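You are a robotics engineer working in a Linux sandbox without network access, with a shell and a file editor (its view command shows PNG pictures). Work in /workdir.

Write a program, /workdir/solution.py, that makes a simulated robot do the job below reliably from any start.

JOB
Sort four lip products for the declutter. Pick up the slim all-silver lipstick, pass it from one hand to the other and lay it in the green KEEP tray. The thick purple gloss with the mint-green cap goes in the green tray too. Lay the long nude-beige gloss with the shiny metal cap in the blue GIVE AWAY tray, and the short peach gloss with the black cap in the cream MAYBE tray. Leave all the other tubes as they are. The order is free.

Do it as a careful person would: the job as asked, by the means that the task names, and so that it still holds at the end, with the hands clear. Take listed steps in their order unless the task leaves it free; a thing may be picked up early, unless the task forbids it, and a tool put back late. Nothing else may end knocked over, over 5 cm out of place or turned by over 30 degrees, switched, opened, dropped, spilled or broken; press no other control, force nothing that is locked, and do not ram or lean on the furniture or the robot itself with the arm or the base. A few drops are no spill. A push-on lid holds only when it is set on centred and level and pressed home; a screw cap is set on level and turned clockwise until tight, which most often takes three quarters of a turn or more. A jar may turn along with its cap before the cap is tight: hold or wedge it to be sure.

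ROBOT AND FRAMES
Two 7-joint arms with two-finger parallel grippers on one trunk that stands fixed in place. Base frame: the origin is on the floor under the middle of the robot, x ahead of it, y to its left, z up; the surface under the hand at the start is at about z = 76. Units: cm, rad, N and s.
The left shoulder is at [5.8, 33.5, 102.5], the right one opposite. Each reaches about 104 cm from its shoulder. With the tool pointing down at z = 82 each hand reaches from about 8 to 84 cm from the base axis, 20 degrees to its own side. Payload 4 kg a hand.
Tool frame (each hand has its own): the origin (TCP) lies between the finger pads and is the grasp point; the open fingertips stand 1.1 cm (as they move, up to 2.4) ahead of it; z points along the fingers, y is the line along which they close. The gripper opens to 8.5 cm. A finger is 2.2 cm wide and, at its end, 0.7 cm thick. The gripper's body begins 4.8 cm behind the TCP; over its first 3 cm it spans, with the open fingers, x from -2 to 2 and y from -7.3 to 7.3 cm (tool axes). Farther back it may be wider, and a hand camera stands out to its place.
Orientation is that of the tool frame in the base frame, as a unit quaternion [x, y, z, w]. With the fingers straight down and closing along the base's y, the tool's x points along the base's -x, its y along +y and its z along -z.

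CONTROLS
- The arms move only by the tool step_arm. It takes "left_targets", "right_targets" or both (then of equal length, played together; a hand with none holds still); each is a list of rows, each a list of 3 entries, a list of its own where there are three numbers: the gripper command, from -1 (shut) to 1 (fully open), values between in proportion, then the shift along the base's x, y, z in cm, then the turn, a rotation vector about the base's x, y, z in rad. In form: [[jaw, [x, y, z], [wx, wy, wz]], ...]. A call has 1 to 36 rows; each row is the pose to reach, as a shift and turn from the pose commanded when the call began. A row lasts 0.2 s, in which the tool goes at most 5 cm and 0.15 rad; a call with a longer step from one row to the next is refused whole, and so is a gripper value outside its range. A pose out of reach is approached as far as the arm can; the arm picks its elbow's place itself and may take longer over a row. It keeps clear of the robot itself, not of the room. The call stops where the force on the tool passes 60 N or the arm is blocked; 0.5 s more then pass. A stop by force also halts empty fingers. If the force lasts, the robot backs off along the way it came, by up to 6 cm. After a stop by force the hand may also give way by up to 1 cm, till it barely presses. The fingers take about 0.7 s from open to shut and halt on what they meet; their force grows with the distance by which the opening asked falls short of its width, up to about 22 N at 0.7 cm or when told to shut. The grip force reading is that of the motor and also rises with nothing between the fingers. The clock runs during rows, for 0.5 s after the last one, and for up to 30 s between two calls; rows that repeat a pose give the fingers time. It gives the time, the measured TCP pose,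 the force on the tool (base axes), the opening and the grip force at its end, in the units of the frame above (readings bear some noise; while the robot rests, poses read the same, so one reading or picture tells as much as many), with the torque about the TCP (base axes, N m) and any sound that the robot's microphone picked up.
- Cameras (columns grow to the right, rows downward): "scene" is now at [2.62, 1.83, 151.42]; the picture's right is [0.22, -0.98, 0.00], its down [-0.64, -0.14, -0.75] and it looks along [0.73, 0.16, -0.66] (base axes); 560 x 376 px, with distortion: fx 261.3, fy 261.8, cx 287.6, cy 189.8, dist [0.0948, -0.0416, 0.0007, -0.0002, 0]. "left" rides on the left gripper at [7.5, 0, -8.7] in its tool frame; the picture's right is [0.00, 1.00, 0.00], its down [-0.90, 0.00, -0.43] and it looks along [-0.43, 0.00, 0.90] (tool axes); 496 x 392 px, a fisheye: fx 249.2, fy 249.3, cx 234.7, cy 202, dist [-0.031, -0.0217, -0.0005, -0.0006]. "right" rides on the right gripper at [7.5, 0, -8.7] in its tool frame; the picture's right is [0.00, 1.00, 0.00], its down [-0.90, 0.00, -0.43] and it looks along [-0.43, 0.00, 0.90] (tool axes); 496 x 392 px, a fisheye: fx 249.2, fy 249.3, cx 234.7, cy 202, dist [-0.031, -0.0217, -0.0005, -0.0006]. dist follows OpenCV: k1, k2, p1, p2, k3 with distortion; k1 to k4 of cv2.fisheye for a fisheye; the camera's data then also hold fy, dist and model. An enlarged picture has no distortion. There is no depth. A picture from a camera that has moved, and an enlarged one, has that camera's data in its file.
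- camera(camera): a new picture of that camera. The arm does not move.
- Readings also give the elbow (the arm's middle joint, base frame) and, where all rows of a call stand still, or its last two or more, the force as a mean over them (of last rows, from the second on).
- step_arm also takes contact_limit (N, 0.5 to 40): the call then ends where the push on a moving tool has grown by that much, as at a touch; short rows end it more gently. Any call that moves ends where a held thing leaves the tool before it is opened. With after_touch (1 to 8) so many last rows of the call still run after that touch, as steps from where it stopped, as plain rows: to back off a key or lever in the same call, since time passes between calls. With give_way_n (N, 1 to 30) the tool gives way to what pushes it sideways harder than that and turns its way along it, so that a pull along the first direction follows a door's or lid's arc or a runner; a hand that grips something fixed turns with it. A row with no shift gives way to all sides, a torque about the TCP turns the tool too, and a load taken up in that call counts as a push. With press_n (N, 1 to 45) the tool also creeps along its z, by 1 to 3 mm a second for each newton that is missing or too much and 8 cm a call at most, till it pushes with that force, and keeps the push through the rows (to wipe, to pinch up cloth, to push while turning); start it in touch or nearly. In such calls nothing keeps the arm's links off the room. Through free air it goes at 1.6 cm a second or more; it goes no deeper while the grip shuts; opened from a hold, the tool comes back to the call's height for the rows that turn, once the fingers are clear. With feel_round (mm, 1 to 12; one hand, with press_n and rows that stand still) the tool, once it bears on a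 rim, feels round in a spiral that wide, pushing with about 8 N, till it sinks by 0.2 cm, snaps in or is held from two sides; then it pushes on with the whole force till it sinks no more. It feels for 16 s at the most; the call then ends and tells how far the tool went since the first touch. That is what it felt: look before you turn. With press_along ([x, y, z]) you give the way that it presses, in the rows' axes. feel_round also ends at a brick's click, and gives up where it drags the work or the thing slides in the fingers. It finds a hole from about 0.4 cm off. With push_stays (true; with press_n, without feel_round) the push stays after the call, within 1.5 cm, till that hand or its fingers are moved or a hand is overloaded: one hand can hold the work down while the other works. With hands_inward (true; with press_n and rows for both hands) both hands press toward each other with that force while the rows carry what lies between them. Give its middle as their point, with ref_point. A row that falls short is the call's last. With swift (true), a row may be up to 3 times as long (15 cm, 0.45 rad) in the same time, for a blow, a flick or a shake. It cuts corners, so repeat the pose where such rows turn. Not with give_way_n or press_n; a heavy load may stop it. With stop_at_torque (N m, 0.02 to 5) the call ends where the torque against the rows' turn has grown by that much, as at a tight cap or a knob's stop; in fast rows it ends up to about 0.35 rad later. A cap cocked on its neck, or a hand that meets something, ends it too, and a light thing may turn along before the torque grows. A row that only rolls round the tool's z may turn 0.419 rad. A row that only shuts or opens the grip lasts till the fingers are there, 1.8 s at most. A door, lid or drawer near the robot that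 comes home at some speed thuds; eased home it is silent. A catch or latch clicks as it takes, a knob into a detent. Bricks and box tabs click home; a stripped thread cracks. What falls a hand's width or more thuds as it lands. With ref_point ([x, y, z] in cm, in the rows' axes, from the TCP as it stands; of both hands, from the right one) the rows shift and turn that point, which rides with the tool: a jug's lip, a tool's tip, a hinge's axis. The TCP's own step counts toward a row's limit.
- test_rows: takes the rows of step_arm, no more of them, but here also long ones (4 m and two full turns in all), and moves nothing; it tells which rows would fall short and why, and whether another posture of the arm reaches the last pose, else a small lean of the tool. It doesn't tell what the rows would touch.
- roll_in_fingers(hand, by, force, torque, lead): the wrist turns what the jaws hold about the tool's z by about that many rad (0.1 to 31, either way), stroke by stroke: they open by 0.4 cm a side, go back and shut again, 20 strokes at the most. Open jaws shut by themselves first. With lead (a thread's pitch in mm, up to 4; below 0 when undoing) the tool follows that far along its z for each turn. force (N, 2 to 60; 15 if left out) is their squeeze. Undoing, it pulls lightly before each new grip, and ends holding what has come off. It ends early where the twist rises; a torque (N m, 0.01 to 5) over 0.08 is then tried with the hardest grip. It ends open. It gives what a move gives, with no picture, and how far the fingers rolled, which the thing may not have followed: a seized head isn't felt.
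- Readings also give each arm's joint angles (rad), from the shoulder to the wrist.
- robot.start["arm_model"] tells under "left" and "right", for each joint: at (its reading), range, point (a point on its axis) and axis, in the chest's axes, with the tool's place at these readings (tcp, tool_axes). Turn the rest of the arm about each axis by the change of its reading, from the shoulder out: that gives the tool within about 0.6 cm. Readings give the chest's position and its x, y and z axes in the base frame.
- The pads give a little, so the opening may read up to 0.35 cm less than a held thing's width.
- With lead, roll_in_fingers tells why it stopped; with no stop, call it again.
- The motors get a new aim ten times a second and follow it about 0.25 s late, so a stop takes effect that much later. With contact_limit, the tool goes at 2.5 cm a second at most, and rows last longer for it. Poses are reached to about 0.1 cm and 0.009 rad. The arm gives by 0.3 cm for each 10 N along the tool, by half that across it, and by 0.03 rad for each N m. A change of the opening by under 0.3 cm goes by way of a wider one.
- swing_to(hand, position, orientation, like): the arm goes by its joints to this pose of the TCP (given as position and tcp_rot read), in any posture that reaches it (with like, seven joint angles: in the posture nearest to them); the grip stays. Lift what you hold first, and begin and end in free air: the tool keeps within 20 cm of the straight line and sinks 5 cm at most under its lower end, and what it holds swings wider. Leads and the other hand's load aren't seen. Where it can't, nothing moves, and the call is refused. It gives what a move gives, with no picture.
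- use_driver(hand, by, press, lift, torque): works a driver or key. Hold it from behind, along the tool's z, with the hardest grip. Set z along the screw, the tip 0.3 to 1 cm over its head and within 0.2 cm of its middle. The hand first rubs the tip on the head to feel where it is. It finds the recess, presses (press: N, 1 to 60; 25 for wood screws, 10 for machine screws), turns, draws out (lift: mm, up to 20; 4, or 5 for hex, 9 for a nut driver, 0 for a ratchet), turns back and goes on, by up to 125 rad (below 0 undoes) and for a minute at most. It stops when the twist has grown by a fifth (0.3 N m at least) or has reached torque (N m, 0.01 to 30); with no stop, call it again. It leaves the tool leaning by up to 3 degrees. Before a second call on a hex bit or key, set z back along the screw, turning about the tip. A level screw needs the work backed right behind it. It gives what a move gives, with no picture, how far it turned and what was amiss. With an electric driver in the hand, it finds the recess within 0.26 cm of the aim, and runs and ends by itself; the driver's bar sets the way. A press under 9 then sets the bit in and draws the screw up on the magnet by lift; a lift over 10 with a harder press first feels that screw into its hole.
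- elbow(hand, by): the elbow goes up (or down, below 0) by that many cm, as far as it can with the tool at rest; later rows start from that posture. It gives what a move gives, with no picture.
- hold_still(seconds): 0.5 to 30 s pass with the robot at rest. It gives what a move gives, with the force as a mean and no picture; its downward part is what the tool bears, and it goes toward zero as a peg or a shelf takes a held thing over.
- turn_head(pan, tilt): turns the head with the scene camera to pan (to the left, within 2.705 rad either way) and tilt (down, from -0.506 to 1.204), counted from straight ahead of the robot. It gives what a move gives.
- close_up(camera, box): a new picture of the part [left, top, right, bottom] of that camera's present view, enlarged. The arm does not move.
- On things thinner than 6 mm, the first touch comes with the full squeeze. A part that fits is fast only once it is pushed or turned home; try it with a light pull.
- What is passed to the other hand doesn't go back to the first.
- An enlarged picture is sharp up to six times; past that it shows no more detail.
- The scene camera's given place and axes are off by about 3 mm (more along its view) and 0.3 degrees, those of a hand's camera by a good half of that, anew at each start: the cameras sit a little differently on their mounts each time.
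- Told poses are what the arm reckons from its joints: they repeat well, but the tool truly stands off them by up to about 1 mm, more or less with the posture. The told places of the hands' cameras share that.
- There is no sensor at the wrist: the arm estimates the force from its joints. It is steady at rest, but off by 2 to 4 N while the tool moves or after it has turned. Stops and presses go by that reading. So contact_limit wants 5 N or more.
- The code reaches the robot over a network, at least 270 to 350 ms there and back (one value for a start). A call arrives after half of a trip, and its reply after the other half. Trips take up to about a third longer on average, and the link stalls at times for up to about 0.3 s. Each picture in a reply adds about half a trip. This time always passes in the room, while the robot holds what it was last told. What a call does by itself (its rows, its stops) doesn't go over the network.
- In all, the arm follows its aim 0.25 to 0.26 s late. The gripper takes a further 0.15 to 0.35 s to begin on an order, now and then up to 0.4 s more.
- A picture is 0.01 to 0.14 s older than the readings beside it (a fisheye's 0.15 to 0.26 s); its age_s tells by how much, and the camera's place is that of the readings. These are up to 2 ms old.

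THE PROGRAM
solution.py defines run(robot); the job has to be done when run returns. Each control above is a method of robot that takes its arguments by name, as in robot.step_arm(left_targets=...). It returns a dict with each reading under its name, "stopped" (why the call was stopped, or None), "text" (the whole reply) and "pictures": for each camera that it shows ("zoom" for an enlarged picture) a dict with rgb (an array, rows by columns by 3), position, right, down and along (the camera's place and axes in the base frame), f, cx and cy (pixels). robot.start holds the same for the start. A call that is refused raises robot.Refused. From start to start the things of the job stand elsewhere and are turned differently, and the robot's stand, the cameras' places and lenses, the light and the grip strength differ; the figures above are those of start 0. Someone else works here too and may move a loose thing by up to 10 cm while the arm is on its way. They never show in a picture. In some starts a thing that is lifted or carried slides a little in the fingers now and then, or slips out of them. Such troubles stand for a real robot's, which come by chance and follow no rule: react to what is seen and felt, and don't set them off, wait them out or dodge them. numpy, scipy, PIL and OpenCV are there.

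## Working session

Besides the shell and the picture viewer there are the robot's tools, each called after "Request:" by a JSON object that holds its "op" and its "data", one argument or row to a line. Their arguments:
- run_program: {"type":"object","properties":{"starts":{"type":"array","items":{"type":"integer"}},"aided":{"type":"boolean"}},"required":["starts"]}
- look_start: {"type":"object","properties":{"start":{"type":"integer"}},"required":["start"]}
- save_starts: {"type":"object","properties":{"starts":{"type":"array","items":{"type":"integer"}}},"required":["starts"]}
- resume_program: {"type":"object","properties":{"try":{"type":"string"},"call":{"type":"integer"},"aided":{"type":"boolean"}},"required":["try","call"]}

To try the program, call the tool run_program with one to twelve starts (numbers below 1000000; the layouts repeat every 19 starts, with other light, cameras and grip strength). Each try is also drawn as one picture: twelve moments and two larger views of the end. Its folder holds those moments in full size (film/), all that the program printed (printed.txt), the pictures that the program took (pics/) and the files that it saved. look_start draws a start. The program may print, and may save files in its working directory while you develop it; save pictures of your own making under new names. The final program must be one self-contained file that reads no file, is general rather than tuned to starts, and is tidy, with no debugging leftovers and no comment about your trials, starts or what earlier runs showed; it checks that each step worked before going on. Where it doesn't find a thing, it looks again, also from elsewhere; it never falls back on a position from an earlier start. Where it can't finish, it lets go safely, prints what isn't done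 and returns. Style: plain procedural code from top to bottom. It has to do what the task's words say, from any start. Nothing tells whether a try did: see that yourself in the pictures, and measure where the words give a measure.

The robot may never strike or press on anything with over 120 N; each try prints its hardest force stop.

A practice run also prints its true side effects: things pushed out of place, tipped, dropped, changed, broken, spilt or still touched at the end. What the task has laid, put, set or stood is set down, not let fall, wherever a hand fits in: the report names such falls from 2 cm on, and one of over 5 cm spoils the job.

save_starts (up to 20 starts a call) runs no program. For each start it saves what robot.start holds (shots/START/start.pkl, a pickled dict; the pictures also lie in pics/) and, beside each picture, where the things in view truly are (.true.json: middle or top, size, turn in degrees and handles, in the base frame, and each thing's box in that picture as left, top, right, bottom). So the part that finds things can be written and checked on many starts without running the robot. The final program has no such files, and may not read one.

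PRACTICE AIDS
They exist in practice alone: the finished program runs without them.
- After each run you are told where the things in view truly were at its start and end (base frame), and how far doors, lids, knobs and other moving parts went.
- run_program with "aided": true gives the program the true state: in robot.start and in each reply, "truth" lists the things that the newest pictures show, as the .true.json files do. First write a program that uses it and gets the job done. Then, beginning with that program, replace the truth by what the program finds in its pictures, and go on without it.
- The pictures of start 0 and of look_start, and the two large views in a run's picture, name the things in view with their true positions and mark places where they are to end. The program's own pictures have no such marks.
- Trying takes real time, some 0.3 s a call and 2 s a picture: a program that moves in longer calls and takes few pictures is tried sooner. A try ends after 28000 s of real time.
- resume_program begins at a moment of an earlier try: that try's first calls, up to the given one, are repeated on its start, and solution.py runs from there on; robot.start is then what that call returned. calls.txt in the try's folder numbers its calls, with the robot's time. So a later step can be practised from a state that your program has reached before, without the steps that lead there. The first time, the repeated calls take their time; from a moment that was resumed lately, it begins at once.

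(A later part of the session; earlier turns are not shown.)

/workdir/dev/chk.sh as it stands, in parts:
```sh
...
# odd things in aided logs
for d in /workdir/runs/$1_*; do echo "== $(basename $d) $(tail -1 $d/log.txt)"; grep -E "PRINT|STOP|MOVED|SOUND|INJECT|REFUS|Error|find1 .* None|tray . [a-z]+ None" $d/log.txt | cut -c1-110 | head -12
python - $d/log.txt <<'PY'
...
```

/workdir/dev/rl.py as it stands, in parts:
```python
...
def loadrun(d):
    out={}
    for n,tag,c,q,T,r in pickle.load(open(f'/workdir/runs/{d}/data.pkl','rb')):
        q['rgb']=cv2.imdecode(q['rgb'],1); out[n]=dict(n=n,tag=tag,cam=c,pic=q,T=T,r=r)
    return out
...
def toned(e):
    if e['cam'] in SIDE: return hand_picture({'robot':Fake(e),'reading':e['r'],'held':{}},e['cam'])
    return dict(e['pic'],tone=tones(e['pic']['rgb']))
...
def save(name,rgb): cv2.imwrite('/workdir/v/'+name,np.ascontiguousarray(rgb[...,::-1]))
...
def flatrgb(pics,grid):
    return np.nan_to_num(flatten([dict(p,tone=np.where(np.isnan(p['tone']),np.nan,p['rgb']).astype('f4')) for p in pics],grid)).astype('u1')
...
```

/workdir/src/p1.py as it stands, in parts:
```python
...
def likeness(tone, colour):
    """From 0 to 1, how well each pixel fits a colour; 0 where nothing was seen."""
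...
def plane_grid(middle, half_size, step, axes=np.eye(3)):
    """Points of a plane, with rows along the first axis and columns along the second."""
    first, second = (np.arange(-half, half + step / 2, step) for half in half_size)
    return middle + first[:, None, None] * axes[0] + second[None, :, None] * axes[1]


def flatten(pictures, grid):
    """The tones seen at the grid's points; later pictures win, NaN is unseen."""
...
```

View /workdir/v/a.png

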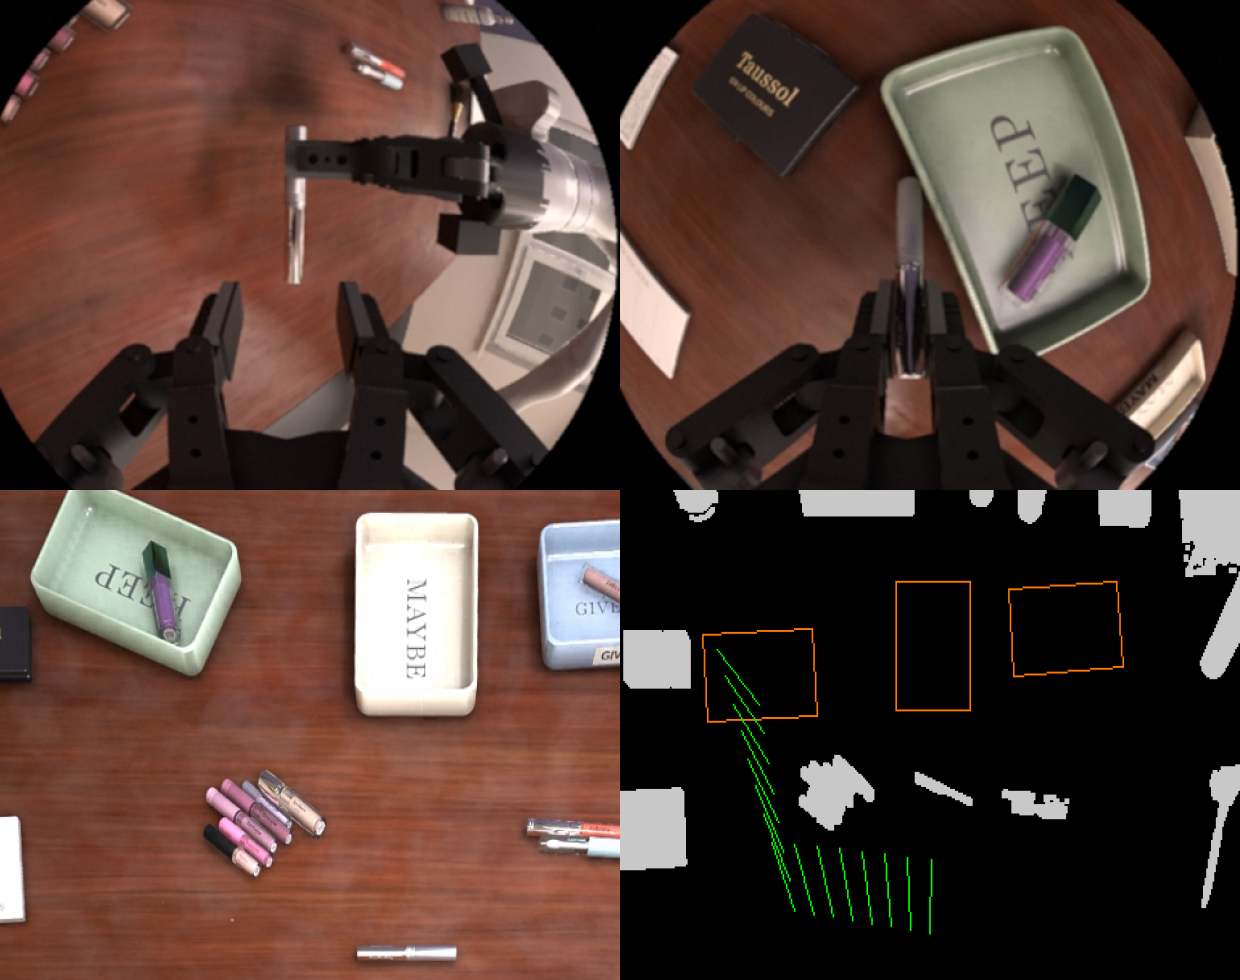

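```bash
cd /workdir/runs && grep -H "INHAND\|MEASURE" 0*/log.txt | sed 's/\/log.txt//' | awk '/INHAND/ || ($NF>4 || $NF<-4)' | cut -c1-150; echo; grep -l "jaw" 0*/log.txt | wc -l; grep -H "left the tool" 0{0,10,11,12,13,19,2}*/log.txt | sed 's/\/log.txt//' | cut -c1-90
```

```text
010_start1:[86 t206] INHAND right silver lipstick [ 0.15 -0.31  1.26] dtilt -20 w 1.25
010_start1:[88 t218] INHAND right silver lipstick [ 0.31 -0.19  1.46] dtilt -14 w 1.25
010_start1:[89 t224] INHAND right silver lipstick [ 0.31 -0.18  1.47] dtilt -14 w 1.25
010_start1:[90 t224] INHAND right silver lipstick [ 0.31 -0.18  1.47] dtilt -14 w 1.25
010_start1:[91 t226] INHAND right silver lipstick [ 0.3  -0.18  1.48] dtilt -14 w 1.25
010_start1:[92 t229] INHAND right silver lipstick [ 0.27 -0.32  1.74] dtilt -17 w 1.25
010_start1:[93 t231] INHAND right silver lipstick [ 0.35 -0.26  1.7 ] dtilt -16 w 1.25
010_start1:[94 t233] INHAND right silver lipstick [ 0.72 -0.81  2.8 ] dtilt -25 w 1.25
010_start1:[95 t235] INHAND right silver lipstick [ 0.74 -0.78  2.77] dtilt -24 w 1.25
010_start1:[98 t248] INHAND right silver lipstick [ 0.44 -0.4   2.  ] dtilt -33 w 1.25
010_start1:[117 t295] INHAND right silver lipstick [ -8.47 -32.26   4.06] dtilt -0 w 1.39
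010_start1:[119 t307] INHAND right silver lipstick [ 9.15 10.9  -6.64] dtilt -10 w 1.39
010_start1:[120 t312] INHAND right silver lipstick [ 9.15 10.89 -6.65] dtilt -10 w 1.39
010_start1:[121 t312] INHAND right silver lipstick [ 9.15 10.89 -6.65] dtilt -10 w 1.39
010_start1:[122 t314] INHAND right silver lipstick [ 9.16 10.9  -6.64] dtilt -10 w 1.39
010_start1:[123 t316] INHAND right silver lipstick [ 9.15 10.89 -6.65] dtilt -10 w 1.39
010_start1:[124 t318] INHAND right silver lipstick [ 9.22 10.91 -6.66] dtilt -11 w 1.39
010_start1:[125 t320] INHAND left silver lipstick [ 5.97  6.61 12.97] dtilt -10 w 1.25
010_start1:[126 t323] INHAND left silver lipstick [ 5.97  6.61 12.97] dtilt -10 w 1.25
010_start1:[128 t334] INHAND left silver lipstick [-23.32  36.15  -1.78] dtilt 0 w 1.25
010_start1:[129 t334] INHAND left silver lipstick [-23.32  36.15  -1.78] dtilt 0 w 1.25
010_start1:[130 t336] INHAND left silver lipstick [-23.11  36.15  -1.44] dtilt 0 w 1.25
010_start1:[131 t339] INHAND left silver lipstick [-22.39  36.03  -5.17] dtilt 0 w 1.25
010_start10:[82 t197] INHAND left purple gloss [-0.86 -0.27  3.69] dtilt 0 w 1.12
010_start10:[123 t297] INHAND right silver lipstick [-0.    0.74 -0.51] dtilt -0 w 1.23
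010_start10:[124 t303] INHAND right silver lipstick [-0.01  0.73 -0.51] dtilt -0 w 1.23
010_start10:[125 t303] INHAND right silver lipstick [-0.01  0.73 -0.51] dtilt -0 w 1.23
010_start10:[126 t305] INHAND right silver lipstick [-0.01  0.73 -0.5 ] dtilt -0 w 1.23
010_start10:[127 t307] INHAND right silver lipstick [ 0.    0.73 -0.51] dtilt -0 w 1.23
010_start10:[128 t309] INHAND right silver lipstick [ 0.04  0.81 -0.52] dtilt 1 w 1.23
010_start10:[129 t311] INHAND left silver lipstick [-0.6   0.5   0.58] dtilt 1 w 1.17
010_start10:[130 t314] INHAND left silver lipstick [-0.6   0.5   0.58] dtilt 1 w 1.17
010_start11:[16 t45] INHAND right nude gloss [-0.45 -0.02 -0.22] dtilt 0 w 1.37
010_start11:[17 t53] INHAND right nude gloss [-0.51  0.01 -0.13] dtilt -0 w 1.37
010_start11:[18 t53] INHAND right nude gloss [-0.51  0.01 -0.13] dtilt -0 w 1.37
010_start11:[19 t55] INHAND right nude gloss [-0.49  0.11 -0.14] dtilt -0 w 1.37
010_start11:[20 t58] INHAND right nude gloss [-0.49  0.05 -0.21] dtilt 0 w 1.37
010_start11:[85 t212] INHAND right purple gloss [-0.36  0.11 -0.29] dtilt -0 w 2.32
010_start12:[16 t44] INHAND right nude gloss [-0.36  0.1  -0.22] dtilt -0 w 1.36
010_start12:[113 t301] INHAND right silver lipstick [ 0.38  0.26 -0.19] dtilt -1 w 1.24
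010_start12:[114 t307] INHAND right silver lipstick [ 0.37  0.2  -0.26] dtilt -1 w 1.24
010_start12:[115 t307] INHAND right silver lipstick [ 0.37  0.2  -0.26] dtilt -1 w 1.24
010_start12:[116 t309] INHAND right silver lipstick [ 0.37  0.19 -0.25] dtilt -1 w 1.24
010_start12:[117 t311] INHAND right silver lipstick [ 0.37  0.2  -0.26] dtilt -1 w 1.24
010_start12:[118 t313] INHAND right silver lipstick [ 0.37  0.27 -0.24] dtilt -1 w 1.24
010_start12:[119 t315] INHAND left silver lipstick [0.36 0.21 0.44] dtilt -0 w 1.16
010_start12:[120 t318] INHAND left silver lipstick [0.37 0.21 0.44] dtilt -0 w 1.16
010_start12:[122 t328] INHAND left silver lipstick [0.35 0.01 0.19] dtilt -0 w 1.16
010_start12:[123 t328] INHAND left silver lipstick [0.35 0.01 0.19] dtilt -0 w 1.16
010_start12:[125 t334] INHAND left silver lipstick [0.37 0.04 0.26] dtilt -1 w 1.16
010_start13:[16 t44] INHAND right nude gloss [-0.27 -0.02  0.15] dtilt 4 w 1.37
010_start13:[17 t48] INHAND right nude gloss [-0.25  0.03  0.13] dtilt 3 w 1.37
010_start13:[18 t48] INHAND right nude gloss [-0.3   0.03  0.22] dtilt 3 w 1.37
010_start13:[19 t50] INHAND right nude gloss [-0.28 -0.04  0.25] dtilt 4 w 1.37
010_start13:[127 t296] INHAND right silver lipstick [-0.14  0.9  -0.44] dtilt 0 w 1.25
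010_start13:[128 t302] INHAND right silver lipstick [-0.14  0.88 -0.5 ] dtilt -1 w 1.25
010_start13:[129 t302] INHAND right silver lipstick [-0.14  0.88 -0.5 ] dtilt -1 w 1.25
010_start13:[130 t304] INHAND right silver lipstick [-0.14  0.88 -0.48] dtilt -1 w 1.25
010_start13:[131 t306] INHAND right silver lipstick [-0.14  0.88 -0.5 ] dtilt -1 w 1.25
010_start13:[132 t308] INHAND right silver lipstick [-0.19  0.87 -0.53] dtilt 0 w 1.25
010_start13:[133 t310] INHAND left silver lipstick [-0.59  0.62  0.54] dtilt 0 w 1.18
010_start13:[134 t312] INHAND left silver lipstick [-0.59  0.62  0.54] dtilt 0 w 1.18
010_start3:[98 t259] INHAND right silver lipstick [ 0.09  0.45 -0.37] dtilt -0 w 1.22
010_start3:[99 t264] INHAND right silver lipstick [ 0.08  0.45 -0.42] dtilt -0 w 1.22
010_start3:[100 t264] INHAND right silver lipstick [ 0.08  0.45 -0.42] dtilt -0 w 1.22
010_start3:[101 t267] INHAND right silver lipstick [ 0.08  0.45 -0.4 ] dtilt -0 w 1.22
010_start3:[102 t269] INHAND right silver lipstick [ 0.08  0.45 -0.42] dtilt -0 w 1.22
010_start3:[103 t271] INHAND right silver lipstick [ 0.08  0.47 -0.39] dtilt 1 w 1.22
010_start3:[104 t273] INHAND left silver lipstick [-0.08  0.43  0.54] dtilt 0 w 1.16
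010_start3:[105 t276] INHAND left silver lipstick [-0.08  0.43  0.54] dtilt 0 w 1.16
010_start5:[16 t44] INHAND right nude gloss [-0.38 -0.02 -0.04] dtilt 0 w 1.36
010_start5:[17 t49] INHAND right nude gloss [-0.42  0.01 -0.14] dtilt -0 w 1.36
010_start5:[18 t49] INHAND right nude gloss [-0.42  0.01 -0.14] dtilt -0 w 1.36
010_start5:[85 t208] INHAND right silver lipstick [0.36 0.01 0.03] dtilt -0 w 1.24
010_start5:[95 t248] INHAND left silver lipstick [ 0.36 -0.14  0.12] dtilt -0 w 1.16
010_start7:[17 t48] INHAND right nude gloss [ -1.14 -14.91   4.54] dtilt 0 w 0.24
011_start1:[86 t197] INHAND right silver lipstick [0.02 0.12 3.82] dtilt 0 w 0.0
011_start1:[102 t232] INHAND right silver lipstick [ 0.2   0.03 -0.04] dtilt 1 w 1.25
011_start1:[104 t246] INHAND right silver lipstick [ 0.26  0.49 -0.54] dtilt 0 w 1.25
011_start1:[110 t260] INHAND left silver lipstick [0.05 0.22 0.71] dtilt 1 w 1.15
011_start1:[113 t273] INHAND left silver lipstick [-0.02 -0.99  0.32] dtilt 4 w 1.15
011_start2:[17 t48] INHAND right nude gloss [-0.07 -0.05 -0.09] dtilt -4 w 1.37
011_start2:[89 t214] INHAND right silver lipstick [-0.16  0.61 -0.55] dtilt 1 w 1.26
011_start2:[95 t228] INHAND left silver lipstick [-0.19  0.52  0.59] dtilt -0 w 1.15
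011_start2:[98 t241] INHAND left silver lipstick [0.08 0.08 0.01] dtilt -1 w 1.15
011_start6:[67 t163] INHAND right purple gloss [ 0.41 -0.04  0.01] dtilt -0 w 2.31
011_start6:[110 t257] INHAND right silver lipstick [ 0.41 -0.04  0.04] dtilt -1 w 1.24
011_start6:[112 t273] INHAND right silver lipstick [ 0.23  0.86 -0.61] dtilt -1 w 1.24
011_start6:[118 t288] INHAND left silver lipstick [-0.18  0.83  0.84] dtilt -1 w 1.16
011_start6:[122 t304] INHAND left silver lipstick [0.57 0.09 0.24] dtilt 0 w 1.16
011_start8:[96 t238] INHAND left silver lipstick [-0.11  0.8   0.16] dtilt 2 w 1.15
011_start8:[98 t241] INHAND left silver lipstick [-0.3   1.23  0.15] dtilt 3 w 1.15
012_start1909:[94 t240] INHAND right silver lipstick [ 0.25  0.68 -0.55] dtilt -0 w 1.24
012_start1909:[100 t254] INHAND left silver lipstick [0.11 0.53 0.69] dtilt 0 w 1.15
012_start1909:[103 t268] INHAND left silver lipstick [ 0.39 -0.18  0.05] dtilt 1 w 1.15
012_start1914:[112 t271] INHAND right silver lipstick [-0.29  0.91 -0.65] dtilt -1 w 1.25
012_start1914:[118 t286] INHAND left silver lipstick [-0.78  0.62  0.73] dtilt -1 w 1.18
012_start1914:[122 t301] INHAND left silver lipstick [-0.11  0.04  0.16] dtilt -0 w 1.18
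012_start1915:[68 t166] INHAND right purple gloss [-3.19  7.38  4.76] dtilt 0 w 1.12
012_start1915:[109 t264] INHAND right silver lipstick [ 0.13 -0.46  0.46] dtilt -1 w 1.25
012_start1915:[115 t278] INHAND left silver lipstick [ 0.4 -0.4 -0.3] dtilt -1 w 1.17
012_start1915:[119 t293] INHAND left silver lipstick [0.29 0.06 0.19] dtilt 0 w 1.17
012_start1916:[107 t267] INHAND right silver lipstick [ 0.15  0.65 -0.6 ] dtilt 0 w 1.24
012_start1916:[113 t281] INHAND left silver lipstick [-0.02  0.57  0.68] dtilt 1 w 1.15
012_start1916:[116 t294] INHAND left silver lipstick [ 0.26 -0.01  0.11] dtilt 1 w 1.15
012_start1917:[112 t274] INHAND right silver lipstick [-0.35  0.75 -0.6 ] dtilt -1 w 1.24
012_start1917:[118 t288] INHAND left silver lipstick [-0.76  0.63  0.54] dtilt -1 w 1.2
012_start1917:[122 t304] INHAND left silver lipstick [-0.22  0.13 -0.03] dtilt 0 w 1.2
012_start1918:[87 t212] INHAND right silver lipstick [ 0.15  0.68 -0.57] dtilt -0 w 1.23
012_start1918:[93 t226] INHAND left silver lipstick [-0.05  0.63  0.73] dtilt -1 w 1.15
012_start1918:[96 t239] INHAND left silver lipstick [ 0.33 -0.14  0.16] dtilt 2 w 1.15
012_start3800:[62 t147] INHAND right purple gloss [-0.43  0.01 -0.24] dtilt 0 w 2.33
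012_start3803:[87 t215] INHAND right silver lipstick [-0.14  0.96 -0.81] dtilt -0 w 1.24
012_start3803:[93 t229] INHAND left silver lipstick [-0.37  0.69  0.89] dtilt 0 w 1.15
012_start3803:[96 t242] INHAND left silver lipstick [ 0.21 -0.06  0.25] dtilt 0 w 1.15
013_start3801:[18 t49] INHAND right nude gloss [-2.99 -1.78  3.64] dtilt -0 w 3.36
013_start3801:[19 t52] INHAND right nude gloss [-13.58  -5.36   1.98] dtilt 0 w 3.36
013_start3801:[20 t54] INHAND right nude gloss [-12.85  -5.37   0.08] dtilt 0 w 0.32
013_start3801:[40 t95] INHAND right nude gloss [-0.5   0.1  -0.02] dtilt 0 w 1.36
013_start3801:[65 t154] INHAND left peach gloss [6.14 1.68 6.2 ] dtilt 0 w 8.04
013_start3801:[66 t156] INHAND left peach gloss [-3.83 -4.07  5.65] dtilt 0 w 8.04
013_start3801:[67 t159] INHAND left peach gloss [-3.28 -4.12  3.74] dtilt 0 w 5.04
013_start3801:[140 t349] INHAND left purple gloss [-2.13 -1.1   3.71] dtilt 0 w 4.12
013_start3801:[141 t351] INHAND left purple gloss [-3.33  0.25  5.27] dtilt 0 w 4.12
013_start3801:[142 t353] INHAND left purple gloss [-2.01  0.25  3.75] dtilt 0 w 1.12
013_start3801:[160 t402] INHAND right silver lipstick [-0.13  0.67 -0.63] dtilt 0 w 1.24
013_start3801:[166 t416] INHAND left silver lipstick [-0.23  0.63  0.5 ] dtilt -0 w 1.16
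013_start3801:[169 t429] INHAND left silver lipstick [ 0.02 -0.22 -0.12] dtilt 2 w 1.16
013_start3801:[208 t526] INHAND left peach gloss [ 0.15 -0.01  0.05] dtilt -1 w 6.2
013_start3802:[65 t150] INHAND right purple gloss [-6.2   2.42  0.87] dtilt 0 w 1.13
013_start3802:[66 t152] INHAND right purple gloss [-8.34  2.59 -0.98] dtilt 0 w 4.13
013_start3802:[67 t155] INHAND right purple gloss [-28.53   8.48 -15.36] dtilt 0 w 4.13
013_start3802:[68 t158] INHAND right purple gloss [-27.22   8.43 -16.87] dtilt 0 w 1.13
013_start3802:[86 t194] INHAND right purple gloss [-0.21  0.07 -0.02] dtilt 0 w 2.33
013_start3802:[111 t260] INHAND right silver lipstick [ 0.12 -0.05  1.28] dtilt -12 w 1.25
013_start3802:[113 t265] MEASURE [-0.02  0.    1.  ] -16
013_start3802:[114 t273] INHAND right silver lipstick [-0.12  0.45 -0.14] dtilt -0 w 1.25
013_start3802:[120 t282] INHAND left silver lipstick [-0.02  0.41  0.51] dtilt -1 w 1.15
013_start3802:[123 t294] INHAND left silver lipstick [0.18 0.06 0.07] dtilt -1 w 1.15
013_start3802:[124 t296] INHAND left silver lipstick [-2.47 -0.03  3.56] dtilt 0 w 3.17
013_start3802:[125 t298] INHAND left silver lipstick [-3.43 -0.16  5.53] dtilt 0 w 3.17
013_start3802:[126 t300] INHAND left silver lipstick [-2.82 -0.16  3.51] dtilt 0 w 0.0
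013_start3805:[25 t67] INHAND right nude gloss [-0.51  0.03 -0.36] dtilt 0 w 1.36
013_start3805:[27 t73] INHAND right nude gloss [-1.68  5.86  3.8 ] dtilt -0 w 3.36
013_start3805:[28 t75] INHAND right nude gloss [-2.03  1.43  5.98] dtilt -0 w 3.36
013_start3805:[29 t78] INHAND right nude gloss [-1.04  1.45  4.36] dtilt -0 w 0.32
013_start3805:[99 t256] INHAND right purple gloss [-5.89  0.96  1.54] dtilt -0 w 4.12
013_start3805:[100 t259] INHAND right purple gloss [-14.01  12.13  -1.73] dtilt -0 w 4.12
013_start3805:[101 t261] INHAND right purple gloss [-12.81  12.14  -3.44] dtilt -0 w 1.12
013_start3805:[119 t300] INHAND left purple gloss [-1.98  1.5   3.85] dtilt 0 w 4.16
013_start3805:[120 t301] INHAND left purple gloss [-3.59  3.22  5.6 ] dtilt -0 w 4.16
013_start3805:[121 t304] INHAND left purple gloss [-3.37  3.24  3.72] dtilt 0 w 1.16
013_start3805:[139 t347] INHAND right silver lipstick [1.71 2.42 3.89] dtilt 0 w 3.12
013_start3805:[140 t355] INHAND right silver lipstick [10.52  5.48  2.76] dtilt -3 w 3.12
013_start3805:[141 t357] INHAND right silver lipstick [10.52  4.02  1.26] dtilt -3 w 0.0
013_start3805:[157 t391] INHAND right silver lipstick [0.13 0.04 0.01] dtilt 0 w 1.25
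013_start3805:[158 t400] INHAND right silver lipstick [ 0.    0.55 -0.56] dtilt -1 w 1.25
013_start3805:[164 t415] INHAND left silver lipstick [-0.09  0.58  0.66] dtilt -0 w 1.16
013_start3805:[167 t427] INHAND left silver lipstick [0.07 0.07 0.11] dtilt 0 w 1.16
013_start3808:[18 t47] INHAND right nude gloss [-1.7  -2.69  4.15] dtilt -0 w 3.35
013_start3808:[19 t51] INHAND right nude gloss [-14.56 -11.89   2.8 ] dtilt -0 w 3.35
013_start3808:[20 t53] INHAND right nude gloss [-14.01 -11.87   0.94] dtilt -0 w 0.31
013_start3808:[45 t109] INHAND right nude gloss [-0.01  0.    0.09] dtilt -0 w 1.33
013_start3808:[47 t114] INHAND right nude gloss [-2.14 -2.09  2.22] dtilt -15 w 3.35
013_start3808:[48 t116] INHAND right nude gloss [-2.86 -5.41  4.11] dtilt -15 w 3.35
013_start3808:[49 t118] INHAND right nude gloss [-2.39 -5.38  2.17] dtilt -15 w 0.27
013_start3808:[119 t273] INHAND left peach gloss [-3.95 -0.99  3.81] dtilt -0 w 8.03
013_start3808:[120 t275] INHAND left peach gloss [-11.36   1.63   4.49] dtilt -0 w 8.03
013_start3808:[121 t278] INHAND left peach gloss [-10.98   1.67   2.59] dtilt -0 w 5.03
013_start3808:[137 t318] INHAND left peach gloss [0.14 0.04 0.16] dtilt 0 w 6.16
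013_start3808:[185 t425] INHAND right silver lipstick [1.7  2.34 3.91] dtilt 0 w 3.12
013_start3808:[187 t434] INHAND right silver lipstick [11.31  3.64  2.69] dtilt -11 w 3.12
013_start3808:[188 t436] INHAND right silver lipstick [10.95  2.2   1.22] dtilt -11 w 0.0
013_start3808:[204 t470] INHAND right silver lipstick [0.18 0.01 0.02] dtilt -1 w 1.25
013_start3808:[206 t482] INHAND right silver lipstick [-0.51  1.17 -0.91] dtilt -1 w 1.25
< truncated lines 176-304 >
... INHAND left silver lipstick [-33.2   -1.44 -21.99] dtilt -0 w 0.0
016_start3813:[154 t377] INHAND right peach gloss [-2.45 -4.53  3.21] dtilt -0 w 3.29
016_start3813:[155 t378] INHAND right peach gloss [-4.81 -4.89  3.88] dtilt -0 w 3.29
016_start3813:[156 t381] INHAND right peach gloss [-3.51 -4.82  2.35] dtilt -0 w 0.4
017_start3801:[16 t43] INHAND right nude gloss [-1.29  0.06  3.58] dtilt -0 w 0.24
017_start3801:[34 t82] INHAND right nude gloss [-0.15  0.15  0.03] dtilt 1 w 1.36
017_start3801:[291 t767] INHAND left silver lipstick [-0.23  0.47  0.38] dtilt -0 w 1.16
017_start3801:[296 t784] INHAND left silver lipstick [-0.16 -0.38 -0.1 ] dtilt 1 w 1.16
017_start3802:[104 t244] INHAND right silver lipstick [-0.49  0.92 -0.92] dtilt -1 w 1.25
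017_start3802:[110 t257] INHAND left silver lipstick [-0.56  0.81  0.79] dtilt -1 w 1.15
017_start3802:[114 t271] INHAND left silver lipstick [-0.07 -0.24  0.01] dtilt 2 w 1.15
017_start3805:[17 t46] INHAND right nude gloss [-0.43 -0.03 -0.23] dtilt -0 w 1.36
017_start3813:[150 t341] INHAND right silver lipstick [ 0.52 -0.05  0.11] dtilt -1 w 1.24
017_start3813:[152 t354] INHAND right silver lipstick [ 0.24  0.86 -0.33] dtilt -1 w 1.24
017_start3813:[158 t368] INHAND left silver lipstick [-0.35  0.53  0.89] dtilt 0 w 1.15
017_start3813:[163 t387] INHAND left silver lipstick [ 0.48 -0.02  0.3 ] dtilt 0 w 1.15
018_start3801:[68 t174] INHAND right silver lipstick [ 0.06 -0.3   0.29] dtilt -21 w 1.16
018_start3801:[71 t186] INHAND right silver lipstick [ 0.66 -0.35  0.6 ] dtilt -21 w 1.16
018_start3801:[77 t196] INHAND left silver lipstick [ 0.67 -0.26 -0.07] dtilt -21 w 1.24
018_start3801:[80 t210] INHAND left silver lipstick [ 0.58 -0.23  0.2 ] dtilt -0 w 1.24
018_start3801:[81 t212] INHAND left silver lipstick [-0.58 -1.91  4.53] dtilt -0 w 3.12
018_start3801:[82 t214] INHAND left silver lipstick [-3.22  6.37  5.95] dtilt -0 w 3.12
018_start3801:[83 t217] INHAND left silver lipstick [-2.7   6.34  4.05] dtilt -0 w 0.0
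018_start3801:[99 t250] INHAND left silver lipstick [0.31 0.54 0.21] dtilt 1 w 1.24
018_start3801:[102 t255] INHAND left silver lipstick [0.26 0.03 0.08] dtilt 0 w 1.24
018_start3801:[103 t258] INHAND left silver lipstick [0.31 0.53 0.09] dtilt -0 w 1.24
018_start3802:[41 t105] INHAND right purple gloss [-2.59 -0.82  1.33] dtilt 19 w 4.13
018_start3802:[42 t107] INHAND right purple gloss [-5.83 -0.01  1.38] dtilt 19 w 4.13
018_start3802:[43 t109] INHAND right purple gloss [-4.53 -0.04 -0.05] dtilt 19 w 1.13
018_start3802:[61 t154] INHAND right silver lipstick [-0.08 -0.96  1.39] dtilt -23 w 1.25
018_start3802:[63 t171] INHAND right silver lipstick [-1.85  1.51  0.44] dtilt -17 w 1.25
018_start3802:[65 t177] MEASURE [0.3  0.   1.08] -22
018_start3802:[66 t186] INHAND right silver lipstick [-1.02 -1.44  2.6 ] dtilt -1 w 1.25
018_start3802:[72 t196] INHAND left silver lipstick [-1.57 -1.85 -1.95] dtilt -1 w 1.15
018_start3802:[75 t210] INHAND left silver lipstick [-0.37 -0.17 -0.01] dtilt 3 w 1.15
018_start3802:[76 t213] INHAND left silver lipstick [0.2  5.1  4.81] dtilt -0 w 3.17
018_start3802:[77 t215] INHAND left silver lipstick [ 3.84 10.07  7.89] dtilt 0 w 3.17
018_start3802:[78 t217] INHAND left silver lipstick [ 4.36 10.07  5.87] dtilt 0 w 0.0
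018_start3802:[94 t252] INHAND left silver lipstick [ 0.15 -0.02  0.08] dtilt 0 w 1.25
018_start3802:[96 t256] INHAND left silver lipstick [-0.52  7.24  4.49] dtilt -0 w 3.12
018_start3802:[97 t258] INHAND left silver lipstick [ 3.05 12.2   8.02] dtilt -0 w 3.12
018_start3802:[98 t260] INHAND left silver lipstick [ 3.74 12.16  6.06] dtilt -0 w 0.0
018_start3802:[114 t295] INHAND left silver lipstick [ 0.22 -0.05  0.07] dtilt 0 w 1.25
018_start3802:[116 t302] INHAND left silver lipstick [-1.38  0.34  3.76] dtilt -0 w 3.12
018_start3802:[117 t303] INHAND left silver lipstick [-1.93  0.72  5.81] dtilt -0 w 3.12
018_start3802:[118 t305] INHAND left silver lipstick [-1.17  0.74  3.95] dtilt -0 w 0.0
018_start3805:[18 t52] INHAND right nude gloss [-6.17 -6.95  1.26] dtilt 0 w 3.36
018_start3805:[19 t54] INHAND right nude gloss [ -9.56 -11.44   1.27] dtilt -0 w 3.36
018_start3805:[20 t57] INHAND right nude gloss [ -8.36 -11.48  -0.36] dtilt -0 w 0.32
018_start3805:[36 t92] INHAND right nude gloss [-0.42  0.02 -0.2 ] dtilt 0 w 1.36
018_start3805:[85 t212] INHAND right purple gloss [-4.61  0.89  2.23] dtilt -0 w 4.12
018_start3805:[86 t215] INHAND right purple gloss [-19.81  12.35  -5.95] dtilt 0 w 4.12
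018_start3805:[87 t217] INHAND right purple gloss [-18.52  12.28  -7.62] dtilt 0 w 1.12
018_start3805:[103 t253] INHAND right purple gloss [-0.    0.02  0.01] dtilt -0 w 2.32
018_start3805:[105 t258] INHAND right purple gloss [-3.81  0.02  2.78] dtilt 0 w 4.12
018_start3805:[106 t261] INHAND right purple gloss [-19.03   9.92  -5.49] dtilt 0 w 4.12
018_start3805:[107 t263] INHAND right purple gloss [-17.89   9.93  -7.18] dtilt 0 w 1.12
018_start3805:[125 t304] INHAND left purple gloss [-1.14 -0.74  4.37] dtilt -0 w 4.16
018_start3805:[126 t306] INHAND left purple gloss [-10.23  12.95   4.99] dtilt -0 w 4.16
018_start3805:[127 t308] INHAND left purple gloss [-9.92 12.96  3.07] dtilt -0 w 1.16
018_start3805:[152 t372] INHAND left purple gloss [ 0.23 -0.11  0.15] dtilt -0 w 2.28
018_start3807:[46 t114] INHAND left purple gloss [-2.83 -1.74  3.26] dtilt 0 w 4.11
018_start3807:[47 t115] INHAND left purple gloss [-3.54  0.75  5.65] dtilt 0 w 4.11
018_start3807:[48 t118] INHAND left purple gloss [-1.99  0.75  4.33] dtilt -0 w 1.12
018_start3807:[66 t162] INHAND right silver lipstick [-2.53  2.18  3.63] dtilt 0 w 3.16
018_start3807:[68 t171] INHAND right silver lipstick [9.05 5.48 2.2 ] dtilt -10 w 3.16
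018_start3807:[69 t173] INHAND right silver lipstick [8.91 4.08 0.77] dtilt -10 w 0.0
018_start3807:[92 t233] INHAND right silver lipstick [-0.2  -0.04  0.04] dtilt 0 w 1.16
018_start3807:[94 t240] INHAND right silver lipstick [ 0.49 -2.82  3.96] dtilt -0 w 3.16
018_start3807:[95 t248] INHAND right silver lipstick [10.23  3.13  3.26] dtilt -11 w 3.16
018_start3807:[96 t250] INHAND right silver lipstick [9.92 1.72 1.89] dtilt -11 w 0.0
018_start3807:[118 t304] INHAND right silver lipstick [ 0.14 -0.02 -0.07] dtilt 0 w 1.22
018_start3807:[120 t316] INHAND right silver lipstick [ 0.09  0.44 -0.36] dtilt 0 w 1.22
018_start3807:[126 t330] INHAND left silver lipstick [-0.01  0.41  0.48] dtilt -0 w 1.16
018_start3807:[130 t346] INHAND left silver lipstick [ 0.16 -0.05  0.04] dtilt 0 w 1.16
018_start3813:[41 t98] INHAND right purple gloss [-0.99  2.35  4.45] dtilt 0 w 4.15
018_start3813:[42 t100] INHAND right purple gloss [-8.26  6.11  6.55] dtilt 0 w 4.15
018_start3813:[43 t102] INHAND right purple gloss [-8.29  6.12  4.44] dtilt 0 w 1.15
018_start3813:[62 t148] INHAND left purple gloss [-2.78  1.3   3.02] dtilt -0 w 4.12
018_start3813:[63 t149] INHAND left purple gloss [-4.18  1.68  4.54] dtilt -0 w 4.12
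018_start3813:[64 t151] INHAND left purple gloss [-2.87  1.69  2.96] dtilt 0 w 1.12
018_start3813:[154 t384] INHAND right silver lipstick [-0.5   1.81  4.56] dtilt 0 w 3.12
018_start3813:[155 t386] INHAND right silver lipstick [-7.06 11.2   6.5 ] dtilt 0 w 3.12
018_start3813:[156 t388] INHAND right silver lipstick [-7.01 11.22  4.45] dtilt 0 w 0.0
018_start3813:[174 t428] INHAND left silver lipstick [ 1.8  -2.38  4.54] dtilt -0 w 3.17
018_start3813:[176 t440] INHAND left silver lipstick [5.83 2.44 7.74] dtilt 27 w 3.17
018_start3813:[177 t442] INHAND left silver lipstick [5.31 3.5  6.14] dtilt 27 w 0.0
018_start3813:[193 t476] INHAND left silver lipstick [ 0.23 -0.03 -0.  ] dtilt -0 w 1.15
018_start3813:[195 t489] INHAND left silver lipstick [0.43 0.98 0.56] dtilt -1 w 1.15
018_start3813:[201 t503] INHAND right silver lipstick [ 0.86  0.56 -0.4 ] dtilt 0 w 1.24
018_start3813:[205 t520] INHAND right silver lipstick [ 0.15 -0.14  0.04] dtilt -1 w 1.24
019_start57000:[64 t171] INHAND right silver lipstick [0.45 0.14 0.11] dtilt -1 w 1.24
019_start57001:[66 t174] INHAND right silver lipstick [-0.32 -0.23  0.21] dtilt -20 w 1.15
019_start57001:[69 t186] INHAND right silver lipstick [ 0.27 -0.22  0.49] dtilt -22 w 1.15
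019_start57001:[75 t196] INHAND left silver lipstick [ 0.32 -0.26 -0.17] dtilt -22 w 1.25
019_start57001:[78 t212] INHAND left silver lipstick [0.26 0.07 0.13] dtilt -0 w 1.25
019_start57002:[17 t50] INHAND right nude gloss [-8.22 -7.01  1.82] dtilt -0 w 0.25
019_start57002:[33 t81] INHAND right nude gloss [ 0.13 -0.05  0.1 ] dtilt 0 w 1.35
019_start57002:[82 t203] INHAND right silver lipstick [-0.45  0.03 -0.01] dtilt -1 w 1.15
019_start57002:[84 t218] INHAND right silver lipstick [-0.32 -0.36  0.22] dtilt -28 w 1.15
019_start57002:[87 t233] INHAND right silver lipstick [ 0.31 -0.42  0.41] dtilt -29 w 1.15
019_start57002:[93 t243] INHAND left silver lipstick [ 0.44 -0.26 -0.28] dtilt -28 w 1.25
019_start57002:[96 t259] INHAND left silver lipstick [0.33 0.12 0.05] dtilt 1 w 1.25
019_start57003:[64 t172] INHAND right silver lipstick [-0.04  0.76 -0.56] dtilt -0 w 1.23
019_start57003:[70 t186] INHAND left silver lipstick [-0.34  0.68  0.74] dtilt -0 w 1.16
019_start57003:[73 t199] INHAND left silver lipstick [-7.97 -1.83  1.99] dtilt 0 w 0.0
019_start57003:[89 t236] INHAND left silver lipstick [ 0.02 -0.06 -0.09] dtilt 0 w 1.23
019_start57004:[66 t176] INHAND right silver lipstick [-0.23 -0.16  0.15] dtilt -15 w 1.16
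019_start57004:[72 t190] INHAND left silver lipstick [-0.19 -0.2  -0.1 ] dtilt -14 w 1.22
019_start57004:[76 t208] INHAND left silver lipstick [-0.22 -0.13 -0.06] dtilt -1 w 1.22
019_start57005:[65 t174] INHAND right silver lipstick [-0.29 -0.05  0.01] dtilt -7 w 1.16
019_start57005:[68 t187] INHAND right silver lipstick [ 0.51 -0.08  0.28] dtilt -7 w 1.16
019_start57005:[74 t197] INHAND left silver lipstick [ 0.5  -0.14  0.05] dtilt -6 w 1.24
019_start57005:[77 t212] INHAND left silver lipstick [ 0.56 -0.61  0.13] dtilt -1 w 1.24
019_start57005:[79 t216] INHAND left silver lipstick [ 0.49 -0.17  0.08] dtilt 0 w 1.24
019_start57006:[46 t122] INHAND right purple gloss [ 0.42 -0.02  0.04] dtilt 0 w 2.27
019_start57006:[89 t239] INHAND right silver lipstick [-0.29 -0.4   0.34] dtilt -42 w 1.15
019_start57006:[92 t252] INHAND right silver lipstick [ 0.41 -0.37  0.46] dtilt -42 w 1.15
019_start57006:[98 t263] INHAND left silver lipstick [ 0.52 -0.39 -0.17] dtilt -41 w 1.25
019_start57006:[102 t281] INHAND left silver lipstick [ 0.35 -0.23  0.17] dtilt -1 w 1.25
019_start57007:[65 t165] INHAND right silver lipstick [ 0.2   0.58 -0.49] dtilt -1 w 1.25
019_start57007:[71 t180] INHAND left silver lipstick [-0.04  0.58  0.71] dtilt 1 w 1.17
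019_start57007:[75 t197] INHAND left silver lipstick [0.33 0.01 0.13] dtilt 0 w 1.17
019_start57009:[16 t43] INHAND right nude gloss [-0.43  0.03 -0.2 ] dtilt 0 w 1.36
019_start57009:[17 t48] INHAND right nude gloss [ -9.19 -10.09  -0.11] dtilt 0 w 0.23
019_start57009:[33 t83] INHAND right nude gloss [-0.22 -0.02 -0.14] dtilt -0 w 1.36
019_start57009:[60 t150] INHAND right purple gloss [0.28 0.04 0.67] dtilt 2 w 2.31
019_start57009:[105 t275] INHAND right silver lipstick [2.73 0.58 3.74] dtilt -6 w 0.0
019_start57009:[129 t349] INHAND right silver lipstick [ 0.11  0.04 -0.03] dtilt -1 w 1.23
019_start57009:[131 t365] INHAND right silver lipstick [-0.28  1.14 -0.83] dtilt -0 w 1.23
019_start57009:[137 t379] INHAND left silver lipstick [-0.65  0.94  0.96] dtilt -0 w 1.16
019_start57009:[141 t397] INHAND left silver lipstick [ 0.15 -0.05  0.09] dtilt -0 w 1.16
026_start10010:[64 t180] INHAND right silver lipstick [ 0.1   0.47 -0.38] dtilt 0 w 1.24
026_start10010:[70 t196] INHAND left silver lipstick [-0.08  0.4   0.55] dtilt 0 w 1.16
026_start10010:[73 t208] INHAND left silver lipstick [-8.14  6.96  2.52] dtilt 0 w 0.0
026_start10010:[89 t245] INHAND left silver lipstick [0.11 0.04 0.1 ] dtilt -0 w 1.24
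026_start300002:[16 t44] INHAND right nude gloss [-0.43  0.04 -0.2 ] dtilt -0 w 1.36
026_start300002:[67 t178] INHAND right silver lipstick [-0.16 -0.45  0.47] dtilt -29 w 1.16
026_start300002:[70 t191] INHAND right silver lipstick [ 0.36 -0.38  0.42] dtilt -27 w 1.16
026_start300002:[76 t201] INHAND left silver lipstick [ 0.52 -0.31 -0.11] dtilt -28 w 1.24
026_start300002:[79 t218] INHAND left silver lipstick [ 0.43 -0.32  0.17] dtilt -1 w 1.24
026_start300002:[122 t320] INHAND right peach gloss [-12.07  -2.98  -5.83] dtilt 0 w 0.36
026_start300002:[138 t361] INHAND right peach gloss [ 0.01 -0.04  0.04] dtilt 0 w 1.4
026_start300006:[104 t264] INHAND right silver lipstick [-0.42  1.14 -0.68] dtilt -0 w 1.26
026_start300006:[110 t278] INHAND left silver lipstick [-0.9   0.65  0.75] dtilt 0 w 1.15
026_start300006:[114 t295] INHAND left silver lipstick [-0.23 -0.57  0.19] dtilt 6 w 1.15
026_start300019:[17 t50] INHAND right nude gloss [-0.43 -0.01 -0.21] dtilt 0 w 1.37
026_start300019:[64 t170] INHAND right silver lipstick [ 0.09  0.52 -0.56] dtilt -0 w 1.25
026_start300019:[70 t185] INHAND left silver lipstick [-0.02  0.35  0.58] dtilt 0 w 1.18
026_start300019:[73 t200] INHAND left silver lipstick [ 0.26 -0.08  0.19] dtilt -0 w 1.18
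026_start300022:[16 t45] INHAND right nude gloss [-0.5  -0.02 -0.29] dtilt 1 w 1.35
026_start300022:[92 t256] INHAND left silver lipstick [-2.65 -1.86  0.92] dtilt 43 w 1.16
026_start300022:[95 t269] INHAND left silver lipstick [-0.45 -0.3   0.25] dtilt 1 w 1.16
026_start300059:[68 t179] INHAND right silver lipstick [-0.18 -0.39  0.3 ] dtilt -29 w 1.15
026_start300059:[74 t193] INHAND left silver lipstick [ 0.12 -0.34 -0.32] dtilt -29 w 1.24
026_start300059:[77 t210] INHAND left silver lipstick [-0.07 -0.08 -0.01] dtilt 0 w 1.24
026_start300079:[69 t176] INHAND left silver lipstick [0.4  0.16 0.17] dtilt -0 w 1.16
026_start300094:[62 t150] INHAND right silver lipstick [ 0.46 -0.06 -0.01] dtilt -1 w 1.25
026_start300094:[64 t163] INHAND right silver lipstick [ 0.28  0.51 -0.38] dtilt -0 w 1.25
026_start300094:[70 t178] INHAND left silver lipstick [0.21 0.59 0.54] dtilt -1 w 1.17
026_start300094:[73 t191] INHAND left silver lipstick [0.42 0.12 0.02] dtilt -1 w 1.17

70
009_start11:[17 t46] STOPPED step_arm stopped in row 1 (right hand): the held thing left t
010_start7:[17 t48] STOPPED step_arm stopped in row 12 (right hand): the held thing left t
012_start1915:[68 t166] STOPPED step_arm stopped in row 13 (right hand): the held thing le
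013_start3802:[65 t150] STOPPED step_arm stopped in row 7 (right hand): the held thing lef
019_start57002:[17 t50] STOPPED step_arm stopped in row 22 (right hand): the held thing le
019_start57003:[73 t199] STOPPED step_arm stopped in row 26 (left hand): the held thing le
019_start57009:[17 t48] STOPPED step_arm stopped in row 21 (right hand): the held thing le
019_start57009:[105 t275] STOPPED step_arm stopped in row 18 (right hand): the held thing 
026_start10010:[73 t208] STOPPED step_arm stopped in row 25 (left hand): the held thing le
026_start300002:[122 t320] STOPPED step_arm stopped in row 15 (right hand): the held thing
```

```bash
cd /workdir/dev && python why.py 026_start300006:31:purple 026_start300006:33:purple 026_start300006:39:purple 026_start300022:31:purple 026_start300022:33:purple 026_start300022:35:purple 026_start300019:31:purple 026_start10010:31:purple 2>&1 | cut -c1-200; grep -h "purple" ../runs/026_start300006/log.txt ../runs/026_start300022/log.txt | grep find | cut -c1-100 | grep -v None | head -8; python - <<'E'
from why import *
R=loadrun('026_start10010'); raw=[toned(R[n]) for n in range(4,9)]
g=plane_grid(np.array([88,0,77.4]),(24,40),.125); f=flatten(raw,g)
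a=cv2.imread('/workdir/v/a.png')[...,::-1]; b=np.hstack([flatrgb(raw,g)[::-1,::-1],(np.dstack([likeness(f,c) for c in('cream','green','blue')])*255).astype('u1')[::-1,::-1]])
save('a.png',np.vstack([a,cv2.resize(b,(a.shape[1],b.shape[0]*a.shape[1]//b.shape[1]))]))
E
```

```text
026_start300006:31:purple False False [ 0.51  1.1   0.05  0.12  1.13 -0.11  0.02  0.74  0.68  0.21  0.64] False
026_start300006:33:purple True False [ 0.95  0.53  0.32  0.32 -0.73 -0.32  0.06  0.98  0.94  0.93  0.99] True
026_start300006:39:purple False False [ 0.    0.66 -0.13  0.18   nan   nan   nan  0.    0.    0.    0.  ] False
026_start300022:31:purple False False [ 0.29  1.05  0.06  0.08  1.07 -0.1  -0.    0.35  0.32  0.15  0.49] False
026_start300022:33:purple True False [ 0.91  0.53  0.33  0.33 -0.7  -0.26 -0.01  0.99  0.94  0.82  0.9 ] True
026_start300022:35:purple False False [ 0. nan nan nan nan nan nan  0.  0.  0.  0.] False
026_start300019:31:purple True False [ 0.91  0.94  0.08  0.17  0.98 -0.27  0.01  0.92  0.82  0.99  0.99] True
026_start10010:31:purple True False [ 0.54  1.01  0.08  0.13  1.05 -0.12  0.05  0.78  0.59  0.32  0.64] True
[51 t128] find1 purple gloss [ 68.09 -15.66  77.12] 76 s0.85 err [ 0.41 -0.22] 0 z77.1 tilt90
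[53 t138] find1 purple gloss [ 67.67 -15.8   77.12] 77 s0.95 err [0.17 0.14] 1 z77.1 tilt90
[71 t167] find5 purple gloss [52.9  -2.47 77.12] 97 s0.54 err [-0.6 -0.5] 7 z77.1 tilt90
[73 t185] find1 purple gloss [52.55 -1.84 77.12] 90 s0.96 err [ 0.03 -0.15] 0 z77.1 tilt90
[87 t213] find1 purple gloss [84.52 22.23 77.52] 150 s0.95 err [ 0.   -0.19] 0 z77.5 tilt90
[151 t374] find5 purple gloss [84.87 21.54 77.52] 155 s0.73 err [-0.65  0.23] 5 z77.5 tilt90
[51 t134] find1 purple gloss [ 67.94 -15.86  77.12] 76 s0.86 err [ 0.18 -0.13] 0 z77.1 tilt90
[53 t147] find1 purple gloss [ 67.7  -15.49  77.12] 76 s0.95 err [0.48 0.2 ] 0 z77.1 tilt90
```

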